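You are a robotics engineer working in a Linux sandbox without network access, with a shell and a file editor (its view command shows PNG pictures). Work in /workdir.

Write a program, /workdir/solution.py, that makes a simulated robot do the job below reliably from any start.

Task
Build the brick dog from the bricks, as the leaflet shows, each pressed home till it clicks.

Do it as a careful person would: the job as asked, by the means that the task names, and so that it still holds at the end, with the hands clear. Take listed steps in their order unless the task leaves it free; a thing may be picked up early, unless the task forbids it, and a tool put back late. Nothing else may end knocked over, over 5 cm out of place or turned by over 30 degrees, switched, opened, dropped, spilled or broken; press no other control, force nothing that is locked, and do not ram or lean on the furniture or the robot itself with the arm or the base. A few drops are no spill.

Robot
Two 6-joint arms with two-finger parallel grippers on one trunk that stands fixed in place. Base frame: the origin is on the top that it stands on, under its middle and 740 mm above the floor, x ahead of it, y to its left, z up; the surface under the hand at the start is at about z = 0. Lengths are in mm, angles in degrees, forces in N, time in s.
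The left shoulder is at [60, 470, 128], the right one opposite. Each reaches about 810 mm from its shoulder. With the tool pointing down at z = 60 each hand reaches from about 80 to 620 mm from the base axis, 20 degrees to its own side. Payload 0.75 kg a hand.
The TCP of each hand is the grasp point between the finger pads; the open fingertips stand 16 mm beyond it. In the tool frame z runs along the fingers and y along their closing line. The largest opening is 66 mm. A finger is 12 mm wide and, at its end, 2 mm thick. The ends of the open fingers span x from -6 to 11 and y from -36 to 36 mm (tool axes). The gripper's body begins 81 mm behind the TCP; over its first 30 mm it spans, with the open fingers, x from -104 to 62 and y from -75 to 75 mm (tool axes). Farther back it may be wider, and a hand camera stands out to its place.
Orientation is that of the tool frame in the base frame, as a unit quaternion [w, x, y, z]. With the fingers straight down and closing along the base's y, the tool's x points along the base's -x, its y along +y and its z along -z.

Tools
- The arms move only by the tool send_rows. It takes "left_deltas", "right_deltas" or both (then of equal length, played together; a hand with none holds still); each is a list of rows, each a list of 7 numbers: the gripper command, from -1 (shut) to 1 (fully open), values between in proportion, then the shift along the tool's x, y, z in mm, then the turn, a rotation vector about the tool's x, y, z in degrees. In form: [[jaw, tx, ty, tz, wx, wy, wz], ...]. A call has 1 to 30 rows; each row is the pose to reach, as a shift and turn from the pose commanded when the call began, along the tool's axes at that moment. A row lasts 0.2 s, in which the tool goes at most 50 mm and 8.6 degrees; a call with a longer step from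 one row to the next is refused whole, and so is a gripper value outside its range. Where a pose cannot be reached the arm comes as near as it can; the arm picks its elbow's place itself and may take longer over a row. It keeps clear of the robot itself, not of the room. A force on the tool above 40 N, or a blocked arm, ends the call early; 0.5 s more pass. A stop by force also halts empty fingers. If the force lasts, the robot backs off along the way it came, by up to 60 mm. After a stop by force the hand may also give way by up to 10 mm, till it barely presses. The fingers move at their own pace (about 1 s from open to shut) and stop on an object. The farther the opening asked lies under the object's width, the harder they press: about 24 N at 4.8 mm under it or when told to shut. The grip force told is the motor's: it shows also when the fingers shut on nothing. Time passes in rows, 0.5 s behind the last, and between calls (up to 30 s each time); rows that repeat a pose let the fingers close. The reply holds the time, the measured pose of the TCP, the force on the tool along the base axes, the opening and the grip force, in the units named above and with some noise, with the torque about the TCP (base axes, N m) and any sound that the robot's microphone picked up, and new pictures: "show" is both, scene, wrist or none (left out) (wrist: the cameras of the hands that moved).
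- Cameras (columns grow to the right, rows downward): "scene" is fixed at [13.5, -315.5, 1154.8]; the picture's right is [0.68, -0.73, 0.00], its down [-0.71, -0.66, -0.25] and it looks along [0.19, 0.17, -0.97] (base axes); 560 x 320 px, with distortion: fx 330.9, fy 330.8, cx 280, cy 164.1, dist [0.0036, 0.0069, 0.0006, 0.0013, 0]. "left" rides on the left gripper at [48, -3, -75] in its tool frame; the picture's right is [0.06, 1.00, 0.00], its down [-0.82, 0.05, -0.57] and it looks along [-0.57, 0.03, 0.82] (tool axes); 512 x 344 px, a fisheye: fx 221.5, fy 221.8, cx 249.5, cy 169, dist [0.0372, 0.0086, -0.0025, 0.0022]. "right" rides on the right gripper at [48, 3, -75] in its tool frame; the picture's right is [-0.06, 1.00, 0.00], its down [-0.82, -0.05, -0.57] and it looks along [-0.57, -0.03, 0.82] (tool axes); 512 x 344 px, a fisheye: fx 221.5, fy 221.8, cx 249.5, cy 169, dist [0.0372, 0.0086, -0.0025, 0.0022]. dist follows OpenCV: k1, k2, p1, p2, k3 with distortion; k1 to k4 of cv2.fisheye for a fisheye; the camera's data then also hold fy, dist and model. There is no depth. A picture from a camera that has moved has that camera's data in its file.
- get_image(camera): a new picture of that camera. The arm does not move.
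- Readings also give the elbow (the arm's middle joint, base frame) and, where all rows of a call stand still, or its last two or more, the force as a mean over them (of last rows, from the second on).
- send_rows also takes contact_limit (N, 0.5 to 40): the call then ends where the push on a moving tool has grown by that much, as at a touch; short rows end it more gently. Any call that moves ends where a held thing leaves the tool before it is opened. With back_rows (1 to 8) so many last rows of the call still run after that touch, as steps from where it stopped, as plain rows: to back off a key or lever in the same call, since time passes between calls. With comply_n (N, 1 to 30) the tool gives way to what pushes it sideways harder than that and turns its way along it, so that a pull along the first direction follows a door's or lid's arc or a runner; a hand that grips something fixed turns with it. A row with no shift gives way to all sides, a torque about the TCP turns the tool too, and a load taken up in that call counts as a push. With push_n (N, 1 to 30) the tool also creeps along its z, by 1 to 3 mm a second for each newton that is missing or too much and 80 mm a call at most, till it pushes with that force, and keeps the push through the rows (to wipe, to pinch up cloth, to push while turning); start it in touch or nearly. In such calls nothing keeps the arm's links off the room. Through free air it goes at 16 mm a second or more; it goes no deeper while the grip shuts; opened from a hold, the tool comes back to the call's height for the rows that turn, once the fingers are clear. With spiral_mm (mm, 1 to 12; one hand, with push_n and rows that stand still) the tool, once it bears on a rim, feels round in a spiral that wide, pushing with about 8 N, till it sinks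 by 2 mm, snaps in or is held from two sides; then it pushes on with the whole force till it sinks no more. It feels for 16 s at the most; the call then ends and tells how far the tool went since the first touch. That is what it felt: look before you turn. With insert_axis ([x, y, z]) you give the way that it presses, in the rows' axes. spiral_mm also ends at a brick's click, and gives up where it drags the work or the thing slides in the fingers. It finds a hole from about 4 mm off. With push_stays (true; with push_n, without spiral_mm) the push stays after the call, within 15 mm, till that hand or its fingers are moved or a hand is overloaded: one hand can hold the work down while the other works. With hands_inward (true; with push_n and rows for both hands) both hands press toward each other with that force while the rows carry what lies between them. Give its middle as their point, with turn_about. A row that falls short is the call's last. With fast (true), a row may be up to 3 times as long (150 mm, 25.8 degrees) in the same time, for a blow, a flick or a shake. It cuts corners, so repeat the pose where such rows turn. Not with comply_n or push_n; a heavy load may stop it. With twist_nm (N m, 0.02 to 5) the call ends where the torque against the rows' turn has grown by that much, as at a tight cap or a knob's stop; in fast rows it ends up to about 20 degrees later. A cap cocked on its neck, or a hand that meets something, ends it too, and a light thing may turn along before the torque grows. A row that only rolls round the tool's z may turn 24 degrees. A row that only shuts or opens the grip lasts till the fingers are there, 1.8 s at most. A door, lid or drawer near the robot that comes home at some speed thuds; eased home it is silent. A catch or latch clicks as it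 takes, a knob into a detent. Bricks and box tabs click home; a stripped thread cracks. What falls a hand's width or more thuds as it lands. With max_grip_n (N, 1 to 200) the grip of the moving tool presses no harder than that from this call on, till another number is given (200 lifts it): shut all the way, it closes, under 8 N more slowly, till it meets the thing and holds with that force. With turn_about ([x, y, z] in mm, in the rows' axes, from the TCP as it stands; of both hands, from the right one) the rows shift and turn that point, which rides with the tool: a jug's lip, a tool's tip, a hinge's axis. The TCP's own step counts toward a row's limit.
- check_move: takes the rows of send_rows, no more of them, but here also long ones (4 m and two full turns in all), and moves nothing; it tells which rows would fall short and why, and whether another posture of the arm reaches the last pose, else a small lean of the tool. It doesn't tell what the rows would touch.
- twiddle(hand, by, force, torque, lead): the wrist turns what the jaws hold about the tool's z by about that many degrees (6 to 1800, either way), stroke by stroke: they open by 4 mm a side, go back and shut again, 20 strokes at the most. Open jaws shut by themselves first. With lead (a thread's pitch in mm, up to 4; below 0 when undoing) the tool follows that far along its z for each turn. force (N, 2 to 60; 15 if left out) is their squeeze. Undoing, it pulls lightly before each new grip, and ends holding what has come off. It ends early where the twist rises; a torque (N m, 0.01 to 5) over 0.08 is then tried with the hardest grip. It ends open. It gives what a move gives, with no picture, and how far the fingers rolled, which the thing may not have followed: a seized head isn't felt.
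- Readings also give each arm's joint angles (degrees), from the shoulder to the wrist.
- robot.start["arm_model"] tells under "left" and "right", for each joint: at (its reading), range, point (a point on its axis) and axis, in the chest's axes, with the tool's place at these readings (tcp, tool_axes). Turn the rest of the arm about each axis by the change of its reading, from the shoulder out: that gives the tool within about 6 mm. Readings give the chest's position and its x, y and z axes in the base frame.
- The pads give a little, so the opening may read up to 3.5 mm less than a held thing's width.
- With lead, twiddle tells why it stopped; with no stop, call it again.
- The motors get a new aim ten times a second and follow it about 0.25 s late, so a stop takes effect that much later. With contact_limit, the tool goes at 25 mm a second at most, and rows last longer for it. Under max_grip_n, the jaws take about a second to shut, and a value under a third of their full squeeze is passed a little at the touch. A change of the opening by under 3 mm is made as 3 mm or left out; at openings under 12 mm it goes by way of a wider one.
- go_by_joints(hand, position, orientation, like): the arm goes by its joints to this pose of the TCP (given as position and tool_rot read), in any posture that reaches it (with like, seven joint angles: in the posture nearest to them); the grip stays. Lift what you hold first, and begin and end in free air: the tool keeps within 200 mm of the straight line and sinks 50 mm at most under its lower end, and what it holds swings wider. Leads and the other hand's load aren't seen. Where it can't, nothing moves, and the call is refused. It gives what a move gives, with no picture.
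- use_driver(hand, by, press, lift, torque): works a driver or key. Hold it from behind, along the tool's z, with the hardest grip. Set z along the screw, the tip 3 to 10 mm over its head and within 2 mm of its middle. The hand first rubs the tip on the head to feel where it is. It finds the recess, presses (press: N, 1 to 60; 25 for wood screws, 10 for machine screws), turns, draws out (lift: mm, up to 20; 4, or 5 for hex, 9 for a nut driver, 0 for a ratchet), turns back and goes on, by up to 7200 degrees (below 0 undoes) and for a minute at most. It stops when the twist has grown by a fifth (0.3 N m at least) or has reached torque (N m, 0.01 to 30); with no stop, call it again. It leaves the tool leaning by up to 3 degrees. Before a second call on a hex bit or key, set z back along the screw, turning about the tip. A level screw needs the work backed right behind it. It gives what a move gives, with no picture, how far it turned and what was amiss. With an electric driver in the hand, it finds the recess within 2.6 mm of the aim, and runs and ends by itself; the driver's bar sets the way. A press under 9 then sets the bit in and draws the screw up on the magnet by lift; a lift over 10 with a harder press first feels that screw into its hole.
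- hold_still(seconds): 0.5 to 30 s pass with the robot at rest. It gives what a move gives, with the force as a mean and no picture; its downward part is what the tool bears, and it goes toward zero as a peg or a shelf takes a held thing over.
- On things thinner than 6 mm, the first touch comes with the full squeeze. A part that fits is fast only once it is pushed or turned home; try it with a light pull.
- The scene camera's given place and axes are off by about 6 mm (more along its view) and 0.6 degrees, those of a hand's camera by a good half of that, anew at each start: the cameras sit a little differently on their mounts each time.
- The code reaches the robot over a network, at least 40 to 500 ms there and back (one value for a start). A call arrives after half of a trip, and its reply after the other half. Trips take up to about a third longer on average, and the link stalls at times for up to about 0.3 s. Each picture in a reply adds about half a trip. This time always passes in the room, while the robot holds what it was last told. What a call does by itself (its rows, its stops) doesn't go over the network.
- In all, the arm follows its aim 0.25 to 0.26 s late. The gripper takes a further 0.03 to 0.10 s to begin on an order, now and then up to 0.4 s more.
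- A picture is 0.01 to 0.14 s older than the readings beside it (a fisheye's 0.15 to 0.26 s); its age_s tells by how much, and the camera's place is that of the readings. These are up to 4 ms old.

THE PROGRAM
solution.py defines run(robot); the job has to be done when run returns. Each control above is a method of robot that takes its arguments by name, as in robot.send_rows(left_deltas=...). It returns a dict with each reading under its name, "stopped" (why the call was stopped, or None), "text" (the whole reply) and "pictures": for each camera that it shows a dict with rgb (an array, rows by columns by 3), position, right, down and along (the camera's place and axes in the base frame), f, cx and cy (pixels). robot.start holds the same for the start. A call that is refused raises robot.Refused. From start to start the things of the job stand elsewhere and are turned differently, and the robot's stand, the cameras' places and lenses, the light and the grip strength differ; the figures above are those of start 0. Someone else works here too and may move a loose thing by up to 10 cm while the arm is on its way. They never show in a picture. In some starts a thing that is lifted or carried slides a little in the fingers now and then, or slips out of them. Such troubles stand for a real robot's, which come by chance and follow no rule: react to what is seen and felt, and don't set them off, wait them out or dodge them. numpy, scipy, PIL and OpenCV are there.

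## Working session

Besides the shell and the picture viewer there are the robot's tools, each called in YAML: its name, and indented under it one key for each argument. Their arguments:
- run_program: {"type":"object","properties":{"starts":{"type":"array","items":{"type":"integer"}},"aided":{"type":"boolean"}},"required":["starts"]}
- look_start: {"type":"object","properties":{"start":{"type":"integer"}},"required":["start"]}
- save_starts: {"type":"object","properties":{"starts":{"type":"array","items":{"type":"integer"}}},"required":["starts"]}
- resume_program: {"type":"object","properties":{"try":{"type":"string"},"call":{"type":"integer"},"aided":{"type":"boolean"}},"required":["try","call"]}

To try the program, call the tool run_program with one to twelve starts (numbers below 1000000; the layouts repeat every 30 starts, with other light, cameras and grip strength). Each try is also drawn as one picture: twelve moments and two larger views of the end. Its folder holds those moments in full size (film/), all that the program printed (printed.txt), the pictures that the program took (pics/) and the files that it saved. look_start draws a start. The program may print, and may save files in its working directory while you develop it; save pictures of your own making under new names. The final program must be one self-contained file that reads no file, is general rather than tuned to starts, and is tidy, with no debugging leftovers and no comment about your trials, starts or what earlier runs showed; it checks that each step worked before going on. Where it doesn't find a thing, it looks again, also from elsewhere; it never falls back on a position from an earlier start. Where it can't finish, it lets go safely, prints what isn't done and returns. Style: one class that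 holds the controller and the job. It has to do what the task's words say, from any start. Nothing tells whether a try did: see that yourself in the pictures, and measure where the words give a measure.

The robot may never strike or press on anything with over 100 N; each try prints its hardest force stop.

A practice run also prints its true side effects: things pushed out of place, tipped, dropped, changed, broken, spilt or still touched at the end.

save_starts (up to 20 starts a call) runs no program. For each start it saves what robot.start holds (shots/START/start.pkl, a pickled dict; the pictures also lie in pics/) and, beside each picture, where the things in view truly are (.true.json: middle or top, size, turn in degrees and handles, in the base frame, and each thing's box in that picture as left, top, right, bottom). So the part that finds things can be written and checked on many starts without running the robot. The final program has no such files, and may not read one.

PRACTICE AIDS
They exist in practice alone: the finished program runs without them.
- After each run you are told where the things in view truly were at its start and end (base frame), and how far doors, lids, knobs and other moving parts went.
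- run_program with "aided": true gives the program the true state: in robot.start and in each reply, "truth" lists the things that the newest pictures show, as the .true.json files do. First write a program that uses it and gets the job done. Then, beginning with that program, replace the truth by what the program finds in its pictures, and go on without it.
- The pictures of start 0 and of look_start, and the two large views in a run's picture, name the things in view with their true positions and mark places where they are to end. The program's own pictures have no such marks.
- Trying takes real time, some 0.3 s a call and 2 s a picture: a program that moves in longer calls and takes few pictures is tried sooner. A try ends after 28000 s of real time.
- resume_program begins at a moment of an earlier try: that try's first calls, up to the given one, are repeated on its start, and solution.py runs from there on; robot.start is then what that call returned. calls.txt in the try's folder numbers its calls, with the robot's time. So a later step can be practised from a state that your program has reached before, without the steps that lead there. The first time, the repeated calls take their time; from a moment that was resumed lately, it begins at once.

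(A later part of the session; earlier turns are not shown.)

```bash
cd /workdir; cat src/j1.py | sed -n 1,330p
```

```text
    # Searching

    def survey(self):
        """Looks over the whole table with both hands."""
        views, self.surveys = [], self.surveys + 1
        if self.surveys > MOST_SURVEYS:
            raise Defeat('a piece is nowhere to be seen')
        for arm in self.arms[::-1]:
            for row, y in enumerate(SURVEY_ROWS[arm.hand]):
                for x, pitch in SURVEY_VIEWS[::-1 if row % 2 else 1]:
                    self.travel(arm, self.reach(arm, down(x, y, 230, 0) @ pose(rotation=turn(y=-pitch))))
                    views.append((self.scan(arm), arm.q))
        for view, q in views:
            view.camera = self.tool(view.arm, q) @ view.arm.mount
        self.feet = list(sheet_feet([view for view, _ in views]))
        self.walls = wall_solids(*table_corner([view for view, _ in views]))
        self.loose = [t for t in self.loose if t.askew or distances(self.fixtures(), apply(self.place_of(t), UP[None] * 6)).min() > 0]

    def viewpoints(self, centre, heights, twist, arms):
        """Arms and their joints with the hand free over a point."""
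        solids = self.obstacles()
        for arm, height, offset in product(arms, heights, (0, 45, -45, 90, -90, 135, -135, 180)):
            bearing = np.degrees(np.arctan2(*(centre - arm.chain.shoulder)[1::-1]))
            try:
                q = self.reach(arm, down(*centre[:2], height, bearing + offset + twist) @ pose((-10, 0, 0)), pivot=centre)
            except Setback:
                continue
            if clearance(solids, self.tool(arm, q), self.load_points(arm)) > 12 and self.allowed(arm, self.tool(arm, q)):
                yield arm, q

    def look_at(self, centre, heights, twist=0, arms=None):
        """Takes a hand over a point and scans from there. Returns the view, or None if no hand gets there."""
        arms = arms or sorted(self.arms, key=lambda arm: np.linalg.norm(centre - arm.chain.shoulder))
        for arm, q in islice(self.viewpoints(centre, heights, twist, arms), 3):
            try:
                self.travel(arm, q)
                return self.scan(arm)
            except Setback:
                self.withdraw(arm)
        return None

    def find(self, kind):
        """Loose bricks of a kind. Looks closer, and then everywhere again, as long as there is none."""
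        def promise(thing):
            spare = sum(other.known and other.kind == thing.kind for other in self.loose) > needed.count(thing.kind)
            doubt = thing.known * (3 if spare else -3 * thing.detail ** 2) - 2.5 * thing.looks
            return doubt - thing.misfits.get(kind, 5 if thing.misfits else 3.5) - self.gap_to(thing, middle) / 300
        needed, middle = [step.kind for step in self.steps[len(self.dog.parts) - 1:]], self.place_of(self.dog)[:3, 3]
        for least in (-6, -9):
            for _ in range(25):
                found = [thing for thing in self.loose if thing.known and thing.kind == kind]
                if found:
                    return found
                doubtful = max((thing for thing in self.loose if family(thing.kind) == family(kind)), key=promise, default=None)
                if doubtful is None or promise(doubtful) < least:
                    break
                doubtful.looks += 1
                self.look_at(self.place_of(doubtful)[:3, 3], (105, 140, 180, 230), 100 * (doubtful.looks - 1))
            if least == -6:
                self.survey()
        self.note_fall(kind, middle, [])
        raise Setback('the %s stands nowhere on the table' % kind)

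    def find_dog(self, arms=None):
        self.dog_seen = False
        for twist in (0, 120, 240) if self.dog else ():
            if not self.dog_seen:
                self.look_at(self.place_of(self.dog)[:3, 3], (230, 260), twist, arms)
        if not self.dog_seen:
            self.survey()
        if not self.dog_seen:
            raise Setback('the plate is not to be found')

    def note_fall(self, kind, point, others=None):
        """Notes that a brick lies somewhere near a point, and which things are not it."""
        others = [thing for thing in self.loose if thing.known] if others is None else others
        self.fallen = Record(kind=kind, point=point * [1, 1, 0], others=others, ruled_out=[])

    def lose(self, arm):
        self.note_fall(arm.held.kind, self.tool(arm)[:3, 3])
        arm.held = None

    def spot_fallen(self, view, near, radius):
        """Guesses for the fallen brick among the patches of its colour that nothing else accounts for."""
        kind, dog, guesses = self.fallen.kind, self.place_of(self.dog), []
        others = [thing for thing in self.loose if any(thing is other for other in self.fallen.others)]
        hulls = [apply(self.pose_of(thing), hull_points(thing.kind)) for thing in others]
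        view.covered = cv2.dilate(self.hidden(view.arm, view, self.dog.parts[1:]) | shadow_mask(view, hulls), np.ones((5, 5)))
        view.covers = self.covers(view.arm, inverse(view.camera))
        view.covers += [(shape(thing.kind), self.pose_of(thing)) for thing in others if self.gap_to(thing, near) < 100]
        props = self.fixtures()[1:] + [body for thing in others + [self.dog] for body in self.solids_of(thing)]
        for blob in blobs(view, view.covered, self.foot(), sorted({family(kind), (shape(kind).colour,)})):
            centre = blob.point
            if (blob.area < 150 or blob.cut > 0.6 or blob.shares[shape(kind).colour] < 0.12 or not self.may_be_brick(view, centre)
                    or np.linalg.norm((centre - near)[:2]) > radius):
                continue
            levels = {0.0} | {place[2, 3] + s.height + STUD_HEIGHT for s, place in self.dog.parts if distances(
                part_solids(s, dog @ place), on_level(view, blob.centre, place[2, 3] + s.height + 10)).min() < 18}
            may_lean = len(levels) > 1 or distances(props, centre[None]).min() < shape(kind).half.max() + 8
            rival = max((g.fit.match for g in identify(view, blob, view.covers, (5, 5, 2, 1, 1, 5)) if g.kind != kind), default=0)
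            guesses += [g for g in fallen_guesses(view, blob, kind, sorted(levels), may_lean) if g.fit.match > rival - 0.03]
        return guesses

    def confirm(self, guess):
        """Looks at a guess from close by and from three sides. Returns the pose that all the pictures bear out, if any."""
        middle, views, guesses = middle_of(guess), [], [guess]
        for twist in (0, 120, 240):
            view = self.look_at(middle, middle[2] + np.array([85, 115, 150, 190]), twist)
            if view:
                views.append(view)
                guesses += self.spot_fallen(view, middle, 50)
        best = max(guesses, key=lambda other: agreement(views, other))
        return best if agreement(views, best) > 2.4 and best.match > 0.38 else None

    def hunt(self):
        """Finds the brick that fell, however it has come to lie: from high up first, and then from close by."""
        point, ruled_out = self.fallen.point, self.fallen.ruled_out
        spots = [np.array([x, y, 0.0]) for x in (130, 290, 450, 600) for y in range(-540, 400, 180)]
        for count, spot in enumerate([point] * 3 + sorted(spots, key=lambda spot: np.linalg.norm(spot - point))):
            view = self.look_at(spot, (170, 200, 230, 260), 120 * count * (count < 3))
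            guesses = self.spot_fallen(view, spot, 300) if view else []
            for guess in sorted(guesses, key=lambda g: np.linalg.norm(middle_of(g) - point) / 100 - g.score):
                if guess.fit.match > 0.33 and all(np.linalg.norm((middle_of(guess) - p)[:2]) > 25 for p in ruled_out):
                    found = self.confirm(guess)
                    if found:
                        return self.adopt(found)
                    ruled_out.append(middle_of(guess))
        raise Defeat('the %s is nowhere to be seen' % self.fallen.kind)

    def adopt(self, guess):
        """Enters the fallen brick as found, on the table or wherever it lies."""
        others, self.fallen, step = self.fallen.others, None, self.steps[len(self.dog.parts) - 1]
        self.loose = [thing for thing in self.loose if any(thing is other for other in others)
                      or family(thing.kind) != family(guess.kind) or self.gap_to(thing, middle_of(guess)) > 30]
        site = self.place_of(self.dog) @ step.site
        gaps = [inverse(site @ flat(0, 0, 0, yaw)) @ guess.place for yaw in range(0, 360, symmetry(step.kind))]
        if guess.kind == step.kind and any(lying_of(step.kind, site, gap).aside < 1.5 and abs(gap[2, 3]) < 4 for gap in gaps):
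            self.dog.parts.append((shape(step.kind), step.site))
            return
        thing = self.new_thing(guess.kind, guess.place)
        thing.known, thing.detail, thing.votes, thing.others = True, 1.0, {guess.kind: 10.0}, others
        if guess.place[2, 2] < 0.997 or guess.place[2, 3] > 5:
            self.set_askew(thing, guess.place)
        self.loose.append(thing)

    # Planning

    def strain(self, arm, tool, width, solids):
        """How awkward it is to come down to a pose of the hand; infinite if it can't be done."""
        high = self.joints_for(arm, raised(tool, 27))
        q = None if high is None else self.joints_for(arm, tool, high)
        room = -1 if q is None else clearance(solids, raised(tool, 2), hand_points(width + 8))
        if room < 0.5:
            return np.inf
        stretch = np.linalg.norm(apply(tool, -WRIST * UP) - arm.chain.shoulder)
        return max(0, 4.5 - room) + (max(0, stretch - 560) / 22) ** 2 + (max(0, 230 - stretch) / 40) ** 2 + (abs(q[5]) / 165) ** 4

    def best_site(self, arm, step, held, width, solids):
        """The step's site, turned by the piece's symmetry to suit the hand's pose in the piece's frame."""
        sites = [step.site @ flat(0, 0, 0, yaw) for yaw in range(0, 360, symmetry(step.kind))]
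        options = [(self.strain(arm, self.place_of(self.dog) @ site @ held, width, solids), site) for site in sites]
        return min(options, key=lambda option: option[0])

    def is_approachable(self, arm, tool, solids):
        high = over(arm.chain.shoulder, tool, 80)
        return clearance(solids, high, hand_points(OPENING)) > 0 and self.allowed(arm, tool, (0, 30, 55, 80))

    def best_pick(self, thing, solids, step=None, limit=np.inf, place=None):
        """The easiest grasp of a brick, or of it at another place; with a step, one that also sets it there."""
        best, banned = None, thing.banned if place is None else set()
        place = self.pose_of(thing) if place is None else place
        for way, arm in product(grasps(thing.kind) if place[2, 2] > 0.8 else righting_grasps(thing.kind, tuple(place[2, :3])), self.arms):
            if way.cost >= limit or (step and not way.level) or (arm.hand, way.key) in banned:
                continue
            cost = way.cost + 20 * (place @ way.tool)[2, 1] ** 2 + self.strain(arm, place @ way.tool, way.span, solids)
            if step and cost < limit:
                cost += self.best_site(arm, step, way.held, way.width, solids)[0]
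            if cost < limit and not self.is_approachable(arm, place @ way.tool, solids):
                banned.add((arm.hand, way.key))
            elif cost < limit:
                best, limit = Record(thing=thing, arm=arm, way=way, cost=cost), cost
        return best

    def easiest(self, step, solids):
        """What the step costs with the best of all grasps."""
        best = np.inf
        for way, arm in product(grasps(step.kind), self.arms):
            if way.level and way.cost < best:
                best = min(best, way.cost + self.best_site(arm, step, way.held, way.width, solids)[0])
        return best

    def allowance(self, step, solids):
        """What the step may cost before it is better to put the brick down and take it anew."""
        return self.easiest(step, solids) + DETOUR * (1 + step.relays)

    def plan_pick(self, things, step=None):
        for goal in (step, None) if step else (None,):
            limit = self.allowance(goal, self.obstacles()) if goal else np.inf
            plans = [self.best_pick(thing, self.obstacles(thing), goal, limit) for thing in things]
            if any(plans):
                return min(filter(None, plans), key=lambda plan: plan.cost)
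        thing = min(things, key=lambda thing: thing.looks)
        thing.banned, thing.looks = set(), thing.looks + 1
        for other in self.neighbours(thing) if thing.looks > 1 else ():
            plan = self.best_pick(other, self.obstacles(other))
            if plan:
                return plan
        self.look_at(self.place_of(thing)[:3, 3], (140, 180, 230), 50 * thing.looks)
        raise Setback('there is no way to grasp the %s' % thing.kind)

    def neighbours(self, thing):
        """The bricks that may be in the fingers' way, the nearest first."""
        def gap(other):
            return distances(self.solids_of(other), apply(self.pose_of(thing), brick_points(thing.kind))).min()
        return sorted((other for other in self.loose if other.known and other is not thing and gap(other) < 25), key=gap)

    def free_place(self, arm, step, lie):
        """A place on the table where this arm can put its brick and one arm can take it on to its step."""
        thing, now = arm.held, self.obstacles()
        then = self.obstacles(later=self.steps[len(self.dog.parts) - 1:step.number])
        limit, best = self.allowance(step, then), None
        spots = np.array([(x, y, 5.0) for x in range(90, 440, 20) for y in range(-480, 180, 20)])
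        spans = np.array([np.linalg.norm((spots - other.chain.shoulder)[:, :2], axis=1) for other in self.arms])
        site = apply(self.place_of(self.dog), step.site[:3, 3])
        builder = min(self.arms, key=lambda other: np.linalg.norm(site - other.chain.shoulder))
        far = spans[[other is arm or other is builder for other in self.arms]].max(0)
        room = np.minimum(distances([s for s in then if s is not TABLE], spots).min(0), 70 if lie is UPRIGHT else 100)
        worth = room - np.maximum(far - 480, 0) * 0.4 - np.linalg.norm(spots - self.tool(arm)[:3, 3], axis=1) * 0.03
        worth -= 1000 * ((room < 30) | (spans.min(0) < 235) | (np.linalg.norm(spots, axis=1) < 130))
        for rank, k in enumerate(np.argsort(-worth)[:80]):
            for yaw in range(0, 360, 30):
                place, bound = flat(*spots[k, :2], 0, yaw), best.cost if best else np.inf
                points = apply(place @ lie, brick_points(thing.kind))
                if (k, yaw) in thing.banned or distances([s for s in now if s is not TABLE], points).min() < 14:
                    continue
                cost = self.strain(arm, place @ lie @ inverse(arm.grip), thing.width, now)
                if cost < bound and lie is UPRIGHT and limit < np.inf:
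                    plan = self.best_pick(thing, then, step, min(bound - cost, limit), place)
                    cost += plan.cost if plan else limit + 10
                if cost < bound:
                    best = Record(place=place, cost=cost, key=(k, yaw))
            if best and best.cost < limit - DETOUR + 1.5 + 0.5 * rank:
                break
        if best is None:
            raise Setback('there is no free place on the table')
        thing.banned.add(best.key)
        return best.place

    # Fine moves

    def shake_in(self, arm, target, show=False):
        """Comes to rest at a pose. The joints stick, so they are shaken less and less, and their lead is learnt."""
        goal = self.reach(arm, target, arm.q)
        path = joint_path(arm.chain, arm.command, goal + arm.lead, 6)
        if not self.play(arm, path + [goal + arm.lead + (-1) ** k * (1 - k / 10) * DITHER for k in range(11)], show):
            raise Setback('a move was stopped')
        arm.lead += 0.6 * (goal - arm.q)
        return pose_gap(target, self.tool(arm))

    def settle(self, arm, target, tolerance, tries=4):
        return any((np.abs(self.shake_in(arm, target)[:3]) < tolerance).all() for _ in range(tries))

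    def set_jaw(self, arm, width):
        arm.jaw = jaw_for(width)
        self.play(arm, [arm.command] * 2)

    def roomy_opening(self, tool, width, solids):
        room = {extra: clearance(solids, raised(tool, 3), hand_points(width + extra)) for extra in (8, 11, 14, 17)}
        return width + max(room, key=lambda extra: min(room[extra], extra / 2))

    def lift(self, arm, height, show=False, first=25 * UP):
        """Raises the hand, beginning with the shift given."""
        poses = pose(first) @ self.tool(arm), over(arm.chain.shoulder, pose(first * [1, 1, 0]) @ self.tool(arm), height)
        self.follow(arm, [self.reach(arm, T, arm.q) for T in poses], 9, show)

    def withdraw(self, arm):
        """Gets the hand up into free air after something went wrong."""
        if arm.held and arm.width < arm.held.width - 6:
            self.lose(arm)
        here, higher = (clearance(self.obstacles(), raised(self.tool(arm), z), self.load_points(arm)) for z in (0, 40))
        if self.tool(arm)[2, 3] < 220 and (here < min(15, higher - 2) or not arm.exact):
            self.lift(arm, 40)
        if not arm.held:
            arm.jaw = 1.0

    def press(self, arm, above, first, most, gently=False):
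        """Pushes straight down on a brick that stands so far above its seat, harder step by step, then eases off.
        Ends at a sound, where something gives way, or at a force: the first until the studs are in, then the most."""
        start, sounds, force = self.tool(arm), self.sounds, 0
        for _ in range(20):
            force = max(force, arm.push)
            depth = start[2, 3] - self.tool(arm)[2, 3]
            goal = self.joints_for(arm, raised(start, -depth), arm.q)
            limit = most if above - depth < 3.4 else first
            if self.sounds > sounds or goal is None or depth > above + (0.6 if gently else 2) or arm.push > limit:
                break
            torque = -forward(arm.chain, arm.q)[1][2] * 180 / np.pi * (2.5 if gently else 5)
            if not self.play(arm, [arm.command + torque / STIFFNESS + 0.5 * (goal - arm.q)]):
                break
        pressed = arm.q
        self.play(arm, joint_path(arm.chain, arm.command, pressed + resting_lead(arm.chain, pressed), 8) or [arm.command])
        arm.exact &= not self.has_strayed(arm, pressed) and max(force, arm.push) < 35
        return force

    def touch_down(self, arm, target, beside):
        """Lands on a pose: all joints but the shoulder are shaken to their last angles just above it, coming from
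        beside it, until they are right; then the shoulder alone lowers the hand."""
        goal, start = (self.joints_for(arm, T, arm.q) for T in (target, beside))
        if goal is None or start is None:
            raise Setback('the site is out of reach')
        J = forward(arm.chain, goal)[1]
        rise = np.eye(6)[1] / J[2, 1]
        lead = resting_lead(arm.chain, goal, -1)
        for count in range(8):
            path = [goal + 4 * rise + lead + (1 - k / 10) * ((-1) ** k * DITHER + start - goal) for k in range(11)]
            if not self.play(arm, joint_path(arm.chain, arm.command, path[0], 4)[:-1] + path):
                raise Setback('a move was stopped')
            height = J[2] @ (arm.q - goal)
            miss = arm.q - goal - height * rise
            if np.linalg.norm(J[:2] @ miss) < 0.45 + 0.04 * count:
                break
            lead -= miss * [1, 0, 1, 1, 1, 1] / (count + 1.5)
        self.play(arm, list(np.linspace(arm.command, arm.command - height * rise + [0, 0.35, 0, 0, 0, 0], 6)[1:]), show=True)

    # Handling

    def approach(self, plan):
        """Brings the hand over the brick in two looks. Returns whether the brick is still where the plan had it."""
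        arm, thing, kind = plan.arm, plan.thing, plan.thing.kind
        for height in (80, 50):
```

```bash
cd /workdir; cat src/j1.py | sed -n 330,640p
```

```text
        for height in (80, 50):
            before = self.pose_of(thing)
            self.travel(arm, self.reach(arm, over(arm.chain.shoulder, before @ plan.way.tool, height), pivot=before[:3, 3]))
            view = self.scan(arm)
            if not any(thing is other for other in self.loose) or thing.kind != kind:
                return False
            if not thing.fresh and not self.sight(arm, view, thing, 2.0):
                self.doubt(thing)
                return False
            if np.abs(to_twist(inverse(before) @ self.pose_of(thing))).max() > 12:
                return False
        return True

    def doubt(self, thing):
        thing.known, thing.votes = False, {}
        if thing.askew:
            self.forget(thing)
            self.note_fall(thing.kind, self.place_of(thing)[:3, 3], thing.others)

    def pick(self, things, step=None):
        """Goes to the best of the bricks and takes it. Returns the arm, or None if the close look changed the plan."""
        def above(height):
            return over(arm.chain.shoulder, self.pose_of(thing) @ way.tool, height)
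        plan = self.plan_pick(things, step)
        arm, thing, way = plan.arm, plan.thing, plan.way
        thing.banned.add((arm.hand, way.key))
        if not self.approach(plan):
            thing.banned.discard((arm.hand, way.key))
            return None
        solids, thin = self.obstacles(thing), shape(thing.kind).height == PLATE
        if self.strain(arm, above(0), way.span, solids) == np.inf:
            return None
        opening = self.roomy_opening(above(0), way.span, solids)
        arm.jaw = jaw_for(opening)
        top = apply(self.pose_of(thing), hull_points(thing.kind))[:, 2].max() - apply(above(0), TIP)[2]
        self.follow(arm, [self.reach(arm, above(max(top, 16) + 11), arm.q)], 12)
        self.shake_in(arm, above(top + 6.5), show=True)
        before = self.pose_of(thing)
        if not self.sight(arm, self.look(arm), thing) or np.abs(to_twist(inverse(before) @ self.pose_of(thing))).max() > 4 + 4 * thing.askew:
            raise Setback('the %s is not under the fingers' % thing.kind)
        if not self.settle(arm, above(0), (2, 2, 0.8 if thin else 1.5)) and abs(pose_gap(above(0), self.tool(arm))[2]) > 3:
            raise Setback('the fingers do not get down beside the %s' % thing.kind)
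        slid = (inverse(self.tool(arm)) @ self.pose_of(thing) - inverse(way.tool))[:3, 3] * [1, 0, 1]
        arm.grip = pose(slid) @ inverse(way.held)
        self.set_jaw(arm, 0)
        if abs(arm.width - way.width + 1) > 4:
            self.set_jaw(arm, opening)
            raise Setback('the fingers missed the %s' % thing.kind)
        self.forget(thing)
        arm.held, thing.width, thing.match, thing.failures = thing, way.width, 0.6, 0
        thing.askew, thing.parts = False, [(shape(thing.kind), UPRIGHT)]
        points, solids = self.load_points(arm), [s for s in solids if s is not TABLE]
        shifts = [np.array([*radius * direction, 4]) for radius in (3, 6) for direction in COMPASS[::2]]
        self.lift(arm, 30, True, max([4 * UP] + shifts, key=lambda s: min(clearance(solids, pose(s) @ self.tool(arm), points), 4)))
        self.check_grip(arm, self.look(arm))
        return arm

    def release(self, arm, solids, first=25 * UP):
        opening, arm.held = self.roomy_opening(self.tool(arm), arm.held.width, solids), None
        self.set_jaw(arm, opening)
        self.lift(arm, 40, first=first)
        arm.jaw = 1.0

    def put_down(self, arm, step):
        """Puts the held brick on the table, as near upright as can be."""
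        def above(height):
            return raised(place @ lie @ inverse(arm.grip), height)
        thing = arm.held
        lie = best_release(thing.kind, arm.grip, thing.width, max(45, 81 - int(12 * thing.failures))).lie
        place = self.free_place(arm, step, lie)
        self.travel(arm, self.reach(arm, above(45)))
        self.check_grip(arm, self.scan(arm))
        solids = self.obstacles()
        if self.strain(arm, above(1), thing.width, solids) == np.inf:
            raise Setback('the place on the table is not free')
        self.follow(arm, [self.reach(arm, above(12), arm.q)], 12)
        self.settle(arm, above(0), (5, 5, 1.5), 3)
        if lie is UPRIGHT and thing.match > 0.35:
            self.set_place(thing, self.tool(arm) @ arm.grip, 2.0)
            thing.banned = set()
            self.loose.append(thing)
        else:
            self.note_fall(thing.kind, place[:3, 3])
        self.release(arm, solids, 25 * UP if lie is UPRIGHT else -35 * self.tool(arm)[:3, 2])

    def take_stock(self, arm, site, looseness=1.0):
        """Sees the dog and the held brick in one picture. Returns how the brick lies from its site."""
        view = self.look(arm)
        self.check_grip(arm, view)
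        self.dog_seen = self.spot_dog(arm, view, looseness)
        return lying_of(arm.held.kind, site, inverse(self.dog.seen @ site) @ self.tool(arm) @ arm.grip)

    def over_site(self, arm, site, height, shift=(0, 0)):
        return self.dog.seen @ pose((*shift, height)) @ site @ inverse(arm.grip)

    def can_set(self, arm, site):
        return is_level(arm.grip) and self.strain(arm, self.over_site(arm, site, 0), arm.held.width, self.obstacles()) < np.inf

    def bring(self, arm, step, site):
        """Brings the held brick close over its site in three looks. Returns whether the plan still holds."""
        for height in (55, 30, 15):
            if height > 15:
                self.dog.seen = self.place_of(self.dog)
                self.travel(arm, self.reach(arm, self.over_site(arm, site, height, 3 * step.away)))
            elif not self.can_set(arm, site):
                arm.held.failures += 1
                return False
            else:
                if step.away.any():
                    self.shake_in(arm, self.over_site(arm, site, 29, 4 * step.away))
                self.follow(arm, [self.reach(arm, self.over_site(arm, site, height, 4 * step.away), arm.q)], 5, show=True)
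            before = self.dog.seen
            self.take_stock(arm, site, 0.1 if height > 15 else 1.0)
            if not self.dog_seen:
                raise Setback('the plate is not where it was')
            if np.abs(to_twist(inverse(before) @ self.dog.seen)).max() > 12:
                return False
        return True

    def attach(self, arm, step, site):
        """Sets the held brick on its studs, presses it and lets go. Where it lands on the studs' tops, it tries again."""
        sounds, bias = self.sounds, np.zeros(2)
        for attempt in range(8):
            if attempt and not self.can_set(arm, site):
                break
            aim = 0.7 * COMPASS[7 * attempt % 24] * (attempt > 3) - 0.6 * step.away - bias
            self.touch_down(arm, *(self.over_site(arm, site, STUD_HEIGHT, aim + k * step.away) for k in (0, 3)))
            lying = self.take_stock(arm, site)
            if lying.above < STUD_HEIGHT + 1:
                bias = np.clip(bias + 0.3 * lying.shift, -1, 1)
            for doubt in (0.8, 0):
                if self.sounds > sounds or not is_engaged(lying, doubt):
                    break
                force = self.press(arm, lying.above, 29 if is_engaged(lying) else 16, 29, step.overhangs)
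                lying = lying if self.sounds > sounds else self.take_stock(arm, site)
                if force > 26 or lying.above < 1:
                    break
            caught = self.sounds > sounds or (is_engaged(lying) and not (step.overhangs and lying.above > 1))
            if not caught:
                landed = arm.q
                self.follow(arm, [self.reach(arm, self.over_site(arm, site, 15, 3 * step.away), arm.q)], 5, show=True)
                self.take_stock(arm, site)
                caught = not self.dog_seen  # the plate has come up with the brick
                if caught:
                    self.follow(arm, [landed], 3)
                    self.press(arm, lying.above + 1, 29, 29, step.overhangs)
            if caught:
                solids = self.obstacles()
                self.dog.parts.append((shape(step.kind), step.site))
                return self.release(arm, solids)
        arm.held.failures += 2
        raise Setback('the %s does not find its studs' % step.kind)

    def standing(self, arm, step):
        """How the piece of a step lies on the dog, or None if it isn't there."""
        view = self.look(arm)
        self.dog_seen = self.spot_dog(arm, view, 1.0)
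        if not self.dog_seen:
            raise Setback('the plate is not where it was')
        T = inverse(view.camera) @ self.dog.seen @ step.site
        covers = finger_covers(inverse(arm.mount @ T), arm.width)
        covers += [(s, inverse(step.site) @ place) for s, place in self.dog.parts[1:] if place is not step.site]
        fits = [fit_edges(view, T @ pose(shift), [(shape(step.kind), UPRIGHT)], covers, (2, 2, 3, 2, 2, 2))
                for shift in ((0, 0, 0), (0, 0, 3), (2, 0, 0), (-2, 0, 0), (0, 2, 0), (0, -2, 0))]
        fit = max(fits, key=lambda fit: fit.match)
        _, share = colour_share(view, fit.T, step.kind, covers, [shape(step.kind).colour])
        return lying_of(step.kind, step.site, inverse(T) @ fit.T) if fit.match > 0.33 and share > 0.4 else None

    def push_home(self, step):
        """Pushes with the fingertips on a piece that has not clicked, or on the head after its joint has popped."""
        def cost(option):
            arm, tool = option
            return self.strain(arm, raised(self.place_of(self.dog) @ tool, 3), opening - 8, solids) - 40 * (-1 - tool[2, 2])
        necks = [other for other in self.steps[:step.number + 1] if other.on_neck]
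        pushed = necks[-1] if necks and self.pops and step.pushes % 2 == 0 else step
        (tools, opening), solids = pushing_poses(pushed), self.obstacles()
        arm, tool = min(product(self.arms, tools), key=cost)
        self.travel(arm, self.reach(arm, raised(self.place_of(self.dog) @ tool, 30)))
        lying, before = self.standing(arm, pushed), self.place_of(self.dog)
        if pushed is step and not (lying and is_engaged(lying, 5 if self.pops else 1)):
            self.dog.parts.pop()
            self.note_fall(step.kind, (before @ step.site)[:3, 3])
            raise Setback('the %s has come off again' % step.kind)
        arm.jaw = jaw_for(opening)
        target, above = self.dog.seen @ tool, max(lying.above, 0) if lying else 1.0
        self.follow(arm, [self.reach(arm, raised(target, 15), arm.q)], 5)
        self.touch_down(arm, raised(target, above), raised(target, above))
        if not self.is_done(step):
            self.press(arm, above + 1, 38, 38)
        step.pushes += 1
        if lying and lying.above < 0.8 and step.pushes > (3 if self.pops else 1):
            self.joints = step.number + 1
        self.lift(arm, 30)
        arm.jaw = 1.0

    # The job

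    def make_room(self, step):
        """Moves aside a brick that would be too hard to grasp once the dog beside it has grown. Returns whether it did."""
        for thing in self.loose:
            uses = [later for later in self.steps[step.number + 1:] if thing.known and later.kind == thing.kind]
            if not uses or thing.looks > 5 or self.gap_to(thing, self.place_of(self.dog)[:3, 3]) > 200:
                continue
            now, then = (self.best_pick(thing, self.obstacles(thing, self.steps[step.number:end]))
                         for end in (step.number, min(step.number + 1, uses[-1].number)))
            if now and (then is None or then.cost > now.cost + 3):
                thing.looks += 2
                arm = self.pick([thing])
                if arm:
                    self.put_down(arm, uses[-1])
                return True
        return False

    def deliver(self, arm, step):
        """Builds the held brick in if it is the step's and the grip suits, or else puts it down."""
        thing, solids = arm.held, self.obstacles()
        thing.failures += 2 * (thing.match < 0.35)
        if thing.kind == step.kind and thing.failures < 2 and is_level(arm.grip):
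            cost, site = self.best_site(arm, step, inverse(arm.grip), thing.width, solids)
            if cost < self.allowance(step, solids) + 1:
                if self.bring(arm, step, site):
                    self.attach(arm, step, site)
                return
        self.put_down(arm, next((later for later in self.steps[step.number:] if later.kind == thing.kind), step))
        step.relays += thing.kind == step.kind

    def advance(self, step):
        """Does the next thing that the step needs."""
        arm = next((arm for arm in self.arms if arm.held), None)
        askew = [thing for thing in self.loose if thing.askew]
        if not self.dog_seen:
            self.find_dog(arm and [arm])
        elif arm:
            self.deliver(arm, step)
        elif self.fallen:
            self.hunt()
        elif len(self.dog.parts) > step.number + 1:
            self.push_home(step)
        elif askew:
            self.pick(askew, step if askew[0].kind == step.kind else None)
        elif not self.make_room(step):
            self.pick(self.find(step.kind), step)

    def choose_direction(self):
        """The plate is the same either way round: the dog faces the way that is easier to build."""
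        totals = []
        for _ in range(2):
            self.state[self.dog.slots[2]] += 180
            totals.append(sum(min(20, self.easiest(step, self.obstacles(later=self.steps[:step.number]))) for step in self.steps))
        self.state[self.dog.slots[2]] += 180 * (totals[0] < totals[1])

    def persist(self, action, finished, what):
        """Repeats an action until something holds, getting the hands clear after each setback."""
        troubled = False
        for _ in range(MOST_ATTEMPTS):
            try:
                for arm in self.arms if troubled else ():
                    self.withdraw(arm)
                if finished():
                    return
                troubled = False
                action()
            except (Setback, self.robot.Refused) as trouble:
                self.report(trouble)
                troubled = True
                for thing in filter(None, (arm.held for arm in self.arms)):
                    thing.failures += 0.5
        if not finished():
            raise Defeat('gave up on ' + what)

    def is_done(self, step):
        return len(self.dog.parts) > step.number + 1 and self.joints > step.number

    def build(self):
        self.persist(self.find_dog, lambda: self.dog_seen, 'finding the plate')
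        self.choose_direction()
        for step in self.steps:
            self.joints, self.pops = step.number, 0
            self.persist(lambda: self.advance(step), lambda: self.is_done(step), 'the ' + step.kind)

    def clear_away(self):
        """Puts down what a hand still holds and parks both arms."""
        for arm in self.arms:
            self.withdraw(arm)
            if arm.held:
                self.put_down(arm, self.steps[len(self.dog.parts) - 1])
        for arm in self.arms:
            self.park(arm)

    def report(self, trouble):
        print('Trying again:', trouble)

    def work(self):
        try:
            self.build()
            print('The dog is built, and every piece has been pressed home.')
        except Defeat as defeat:
            missing = self.steps[min(self.joints, len(self.dog.parts) - 1) if self.dog else 0:]
            print('Not finished: %s. Not on yet: %s.' % (defeat, ', '.join(step.kind for step in missing)))
        try:
            self.persist(self.clear_away, lambda: all(arm.parked for arm in self.arms), 'parking the arms')
        except Defeat as defeat:
            print('Not finished: %s.' % defeat)
```

```bash
cd /workdir; cat src/j0.py | sed -n 1,260p
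```

```text
# The soft arms. An arm's errors: six joint offsets, the sag of two joints, and a twist each at the tool and at the base.

ARM_SPREAD = np.array([1.5, 1.5, 1.5, 2, 2, 2.5, 1, 1, 0.7, 0.7, 0.7, 0.2, 0.2, 0.3, 2, 2, 2, 0.4, 0.4, 0.5])
ARM_DRIFT = np.r_[0.03, 0.03, 0.04, 0.06, 0.06, 0.06, np.zeros(8), 0.15, 0.15, 0.15, 0, 0, 0]
SIGHT_NOISE = np.diag(np.array([0.15, 0.15, 0.3, 0.12, 0.12, 0.08]) ** 2)
DITHER = np.array([0.3, 0, 0.8, 0.5, 0.5, 0.5])
STIFFNESS = np.array([4900, 4900, 4900, 2500, 2500, 2500])  # N mm per degree
DETOUR = 4.0  # what it is worth, in the planner's costs, to save putting a brick down and taking it anew
SMALLEST_AREA = 350  # square mm; a smaller patch that is wholly in view is a shadow or a glint
MOST_ROWS, MOST_SURVEYS, MOST_ATTEMPTS = 22, 8, 30
SURVEY_ROWS = {'left': (110, 340), 'right': (-110, -320, -500)}
SURVEY_VIEWS = ((290, 6), (330, 24), (230, -8), (230, -30))

def bend(chain, q, errors):
    out = q + errors[:6]
    out[1:3] += errors[6:8] * forward(chain, q)[1][2, 1:3] * 180 / np.pi / 400
    return out

def true_tool(chain, q, errors):
    return from_twist(errors[14:]) @ forward(chain, bend(chain, q, errors))[0] @ from_twist(errors[8:14])

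def slopes(function, x, step=0.01):
    y = function(x)
    return np.array([(function(x + d) - y) / step for d in np.eye(len(x)) * step]).T

def resting_lead(chain, q, rising=0):
    """How far the command has to lead the joints to bear the arm's weight, and the shoulder's friction going up or down."""
    lever = np.abs(forward(chain, q)[1][2, 1:3]) * 180 / np.pi
    return np.array([0, -0.0022 * lever[0] * (1 + 0.55 * rising), -0.0013 * lever[1], 0, 0, 0])

def joint_path(chain, start, goal, pace):
    motions = [forward(chain, q)[1] @ (goal - start) for q in (start, goal)]
    gap, twist = (max(np.linalg.norm(motion[part]) for motion in motions) for part in (slice(3), slice(3, 6)))
    count = int(np.ceil(max(gap / pace, twist / min(7.5, pace / 2)) - 1e-3))
    return list(np.linspace(start, goal, count + 1)[1:])

class Setback(Exception):
    """Something that another attempt may put right."""

class Defeat(Exception):
    """Something that further attempts will not put right."""

class BrickDog:
    """The controller and the job."""

    def __init__(self, robot):
        self.robot, self.steps = robot, leaflet_steps()
        self.state, self.cov = np.zeros(0), np.zeros((0, 0))
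        self.dog, self.dog_seen, self.loose, self.fallen = None, False, [], None
        self.feet, self.walls, self.surveys = [], [], 0
        self.joints = self.sounds = self.pops = 0
        start = robot.start
        chest = pose(start['chest position'], Rotation.from_matrix(np.array(start['chest axes'], float).T).as_matrix())
        self.arms = [Record(hand=hand, side=side, chain=make_chain(start['arm_model'][hand], chest), jaw=1.0, q=None,
                            held=None, exact=False, parked=False, slots=self.add_state(np.zeros(20), ARM_SPREAD))
                     for hand, side in (('left', 1), ('right', -1))]
        self.read(start)
        for arm in self.arms:
            view = make_view(start['pictures'][arm.hand])
            arm.mount = inverse(fit_fingers(view, inverse(view.camera) @ arm.reading, arm.width).T)
            arm.command = arm.q.copy()

    # Belief: one Kalman filter holds the errors of both arms and the places of all things.

    def add_state(self, values, spread):
        slots = len(self.state) + np.arange(len(values))
        self.state, self.cov = np.r_[self.state, values], np.pad(self.cov, (0, len(values)))
        self.cov[slots, slots] = np.square(spread)
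        return slots

    def listen(self, reply):
        """Takes in a reply's sounds: a click makes a joint, a pop undoes one."""
        heard = ' '.join(re.findall('heard:.*', reply.get('text', '')))
        clicks, pops = heard.count('click'), heard.count('pop')
        self.joints, self.sounds, self.pops = self.joints + clicks - pops, self.sounds + clicks + pops, self.pops + pops
        return reply

    def read(self, reply):
        self.pictures = dict(self.listen(reply).get('pictures') or {})
        for arm in self.arms:
            arm.reading = quaternion_pose(reply[arm.hand + '_position'], reply[arm.hand + '_tool_rot'])
            arm.width, arm.push = reply[arm.hand + '_grip_width'], reply[arm.hand + '_wrist_force'][2]
            told = np.array(reply[arm.hand + '_joint angles'], float)[JOINTS]
            q = solve_joints(arm.chain, arm.reading, told)
            q = told if q is None or np.abs(q - told).max() > 1 else q
            if arm.q is not None:
                self.cov[arm.slots, arm.slots] += ARM_DRIFT ** 2 * np.linalg.norm(q - arm.q) / 30
            arm.q = q

    def tool(self, arm, q=None):
        return true_tool(arm.chain, arm.q if q is None else q, self.state[arm.slots])

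    def place_of(self, thing):
        """The thing's frame on the table."""
        x, y, yaw = self.state[thing.slots]
        return flat(x, y, 0, yaw)

    def pose_of(self, thing):
        """The brick's own frame, which differs from its place only where it lies askew."""
        return self.place_of(thing) @ thing.parts[0][1]

    def set_place(self, thing, place, spread=15.0):
        self.state[thing.slots] = [*place[:2, 3], heading(place)]
        self.cov[thing.slots], self.cov[:, thing.slots] = 0, 0
        self.cov[thing.slots, thing.slots] = spread ** 2

    def set_askew(self, thing, T):
        T = raised(T, max(0, -apply(T, hull_points(thing.kind))[:, 2].min()))
        self.set_place(thing, pose(apply(T, mass_centre(thing.kind))), 1.0)
        thing.askew, thing.parts = True, [(shape(thing.kind), inverse(self.place_of(thing)) @ T)]

    def new_thing(self, kind, place):
        thing = Record(kind=kind, parts=[(shape(kind), UPRIGHT)], slots=self.add_state(np.zeros(3), 1), askew=False,
                       known=False, fresh=False, noticed=False, votes={}, misfits={}, detail=0.0, looks=0, banned=set())
        self.set_place(thing, place)
        return thing

    def forget(self, thing):
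        self.loose = [other for other in self.loose if other is not thing]

    def gap_to(self, thing, point):
        return np.linalg.norm(self.state[thing.slots[:2]] - point[:2])

    def prediction(self, arm, thing):
        """Where the camera should see the thing, and how that depends on the belief."""
        def seen(x):
            return inverse(true_tool(arm.chain, arm.q, x[:20]) @ arm.mount) @ flat(x[20], x[21], 0, x[22])
        slots = np.r_[arm.slots, thing.slots]
        T = seen(self.state[slots])
        A = slopes(lambda x: to_twist(inverse(T) @ seen(x)), self.state[slots])
        return Record(T=T, A=A, slots=slots, S=A @ self.cov[np.ix_(slots, slots)] @ A.T)

    def update(self, arm, view, thing, fit):
        """Takes in a fitted pose. One far from the belief means that the thing was moved."""
        if thing.askew:
            self.set_askew(thing, view.camera @ fit.T @ thing.parts[0][1])
            return True
        before = self.state.copy(), self.cov.copy()
        for _ in range(2):
            expected = self.prediction(arm, thing)
            S = expected.S + 2 * np.linalg.inv(fit.H) + SIGHT_NOISE
            surprise = to_twist(inverse(expected.T) @ fit.free)
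            if surprise @ np.linalg.solve(S, surprise) < 36:
                gain = self.cov[:, expected.slots] @ expected.A.T @ np.linalg.inv(S)
                self.state += gain @ surprise
                self.cov -= gain @ S @ gain.T
                view.camera = self.tool(arm) @ arm.mount
                thing.seen = view.camera @ fit.T
                return True
            self.set_place(thing, view.camera @ fit.T)
        self.state, self.cov = before
        return False

    # Seeing

    def look(self, arm):
        picture = self.pictures.pop(arm.hand, None) or self.listen(self.robot.get_image(camera=arm.hand))['pictures'][arm.hand]
        return make_view(picture, self.tool(arm) @ arm.mount)

    def firm_parts(self, thing):
        """The parts whose places are sure: of the dog, only those that have clicked."""
        return thing.parts[:max(self.joints, 0) + 1]

    def covers(self, arm, T, thing=None):
        """What may hide a thing whose pose in the camera's frame is T, in the thing's frame."""
        tool = inverse(T) @ inverse(arm.mount)
        covers = finger_covers(tool, arm.width)
        if arm.held and arm.held is not thing:
            covers.append((shape(arm.held.kind), tool @ arm.grip))
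        if self.dog and self.dog is thing:
            covers += thing.parts[len(self.firm_parts(thing)):]
        elif self.dog:
            dog = tool @ inverse(self.tool(arm)) @ self.place_of(self.dog)
            covers += [(s, dog @ place) for s, place in self.dog.parts[1:]]
        return covers

    def measure(self, arm, view, thing, T, slack=None):
        """Fits the thing from the pose T in the camera's frame; with slack (mm), also from where its colours lie."""
        upright = np.sqrt(np.diag(self.prediction(arm, thing).S)[2:5]) + [0.7, 0.4, 0.4] + 1.5 * thing.askew
        starts, parts = [T], self.firm_parts(thing)
        if slack is not None:
            starts.append(fit_borders(view, T, parts, self.covers(arm, T, thing), (slack, slack, *upright, slack)).T)
        fits = [fit_edges(view, start, parts, self.covers(arm, start, thing), (5, 5, *upright, 5)) for start in starts]
        return max(fits, key=lambda fit: fit.match)

    def sight(self, arm, view, thing, looseness=0.1):
        """Finds a known thing near its believed place."""
        self.cov[thing.slots, thing.slots] += looseness ** 2
        expected = self.prediction(arm, thing)
        fit = self.measure(arm, view, thing, expected.T, 4 + 2 * np.sqrt(expected.S[0, 0] + expected.S[1, 1]))
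        least = 40 if thing is not self.dog else 150 if fit.match > 0.5 else 300
        return fit.match > 0.35 and fit.count > least and self.update(arm, view, thing, fit)

    def check_grip(self, arm, view):
        """Measures how the brick sits in the fingers. It can slide and turn only between the pads."""
        if arm.width < arm.held.width - 6:
            self.lose(arm)
            raise Setback('the brick has left the fingers')
        s = shape(arm.held.kind)
        centre = pose(apply(arm.grip, UP * s.height / 2))
        parts = [(s, inverse(centre) @ arm.grip)]

        def fit_from(x, z, tilt, give):
            guess = centre @ pose((x, 0, z), turn(y=tilt))
            spread = (4 * give, 1, 4 * give, 1, 6 * give, 4 if s.form == 'round' else 1)
            T = inverse(arm.mount) @ guess
            return fit_edges(view, T, parts, self.covers(arm, T, arm.held), spread)
        best = fit_from(0, 0, 0, 0.3)
        for wanted, margin, tilts in ((arm.held.match - 0.05, 0.025, (0, -12, 12)), (0.37, 0.1, range(-84, 85, 14))):
            if best.match < wanted:
                fits = [fit_from(x, z, tilt, 1) for x, z, tilt in product((0, -4, 4), (0, -3, 4), tilts)]
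                other = max(fits, key=lambda fit: fit.match * (fit.count > 0.6 * best.count))
                best = other if other.match > best.match + margin else best
        arm.grip, arm.held.match = arm.mount @ best.T @ parts[0][1], best.match
        return best

    def hidden(self, arm, view, parts=()):
        """The pixels behind the fingers, the held brick and the given parts of the dog."""
        tool = self.tool(arm)
        hulls = [apply(tool, hull) for hull in finger_hulls(arm.width)]
        if arm.held:
            hulls.append(apply(tool @ arm.grip, hull_points(arm.held.kind)))
        return shadow_mask(view, hulls + [apply(self.place_of(self.dog) @ place, hull_points(s.kind)) for s, place in parts])

    def spot_dog(self, arm, view, looseness=0.1):
        if self.dog and is_below(view, self.place_of(self.dog)[:3, 3]) and self.sight(arm, view, self.dog, looseness):
            return True
        guess = plate_guess(view, self.hidden(arm, view))
        if guess is None or guess.share < 0.3 or not is_below(view, np.array([guess.x, guess.y])):
            return False
        dog = self.dog or self.new_thing('base', flat(guess.x, guess.y, 0, guess.yaw))
        known = self.state[dog.slots[2]]
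        yaw = known + wrap(guess.yaw - known, 180)
        fits = [self.measure(arm, view, dog, inverse(view.camera) @ flat(guess.x, guess.y, 0, yaw + half), 15)
                for half in (0, 180)[:len(dog.parts)]]
        fit = max(fits, key=lambda fit: fit.match)
        if fit.match > 0.35 and fit.count > 600 and self.update(arm, view, dog, fit):
            self.dog = dog
            return True
        return False

    def foot(self):
        """The x of the leaflet's foot, once a survey has found it."""
        return self.feet[0][0] if self.feet else None

    def scan(self, arm):
        """Takes a picture and brings the list of loose bricks up to date."""
        view = self.look(arm)
        self.dog_seen |= self.spot_dog(arm, view)
        view.arm, view.hidden = arm, self.hidden(arm, view, self.dog.parts if self.dog else ())
        for thing in self.loose:
            thing.fresh = thing.noticed = False
        for blob in sorted(blobs(view, view.hidden, self.foot()), key=lambda blob: blob.cut):
            self.note_blob(arm, view, blob)
        self.loose = [thing for thing in self.loose if thing.fresh or thing.askew or not self.is_gone(view, thing)]
        return view

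    def is_gone(self, view, thing):
        place = self.place_of(thing)
```

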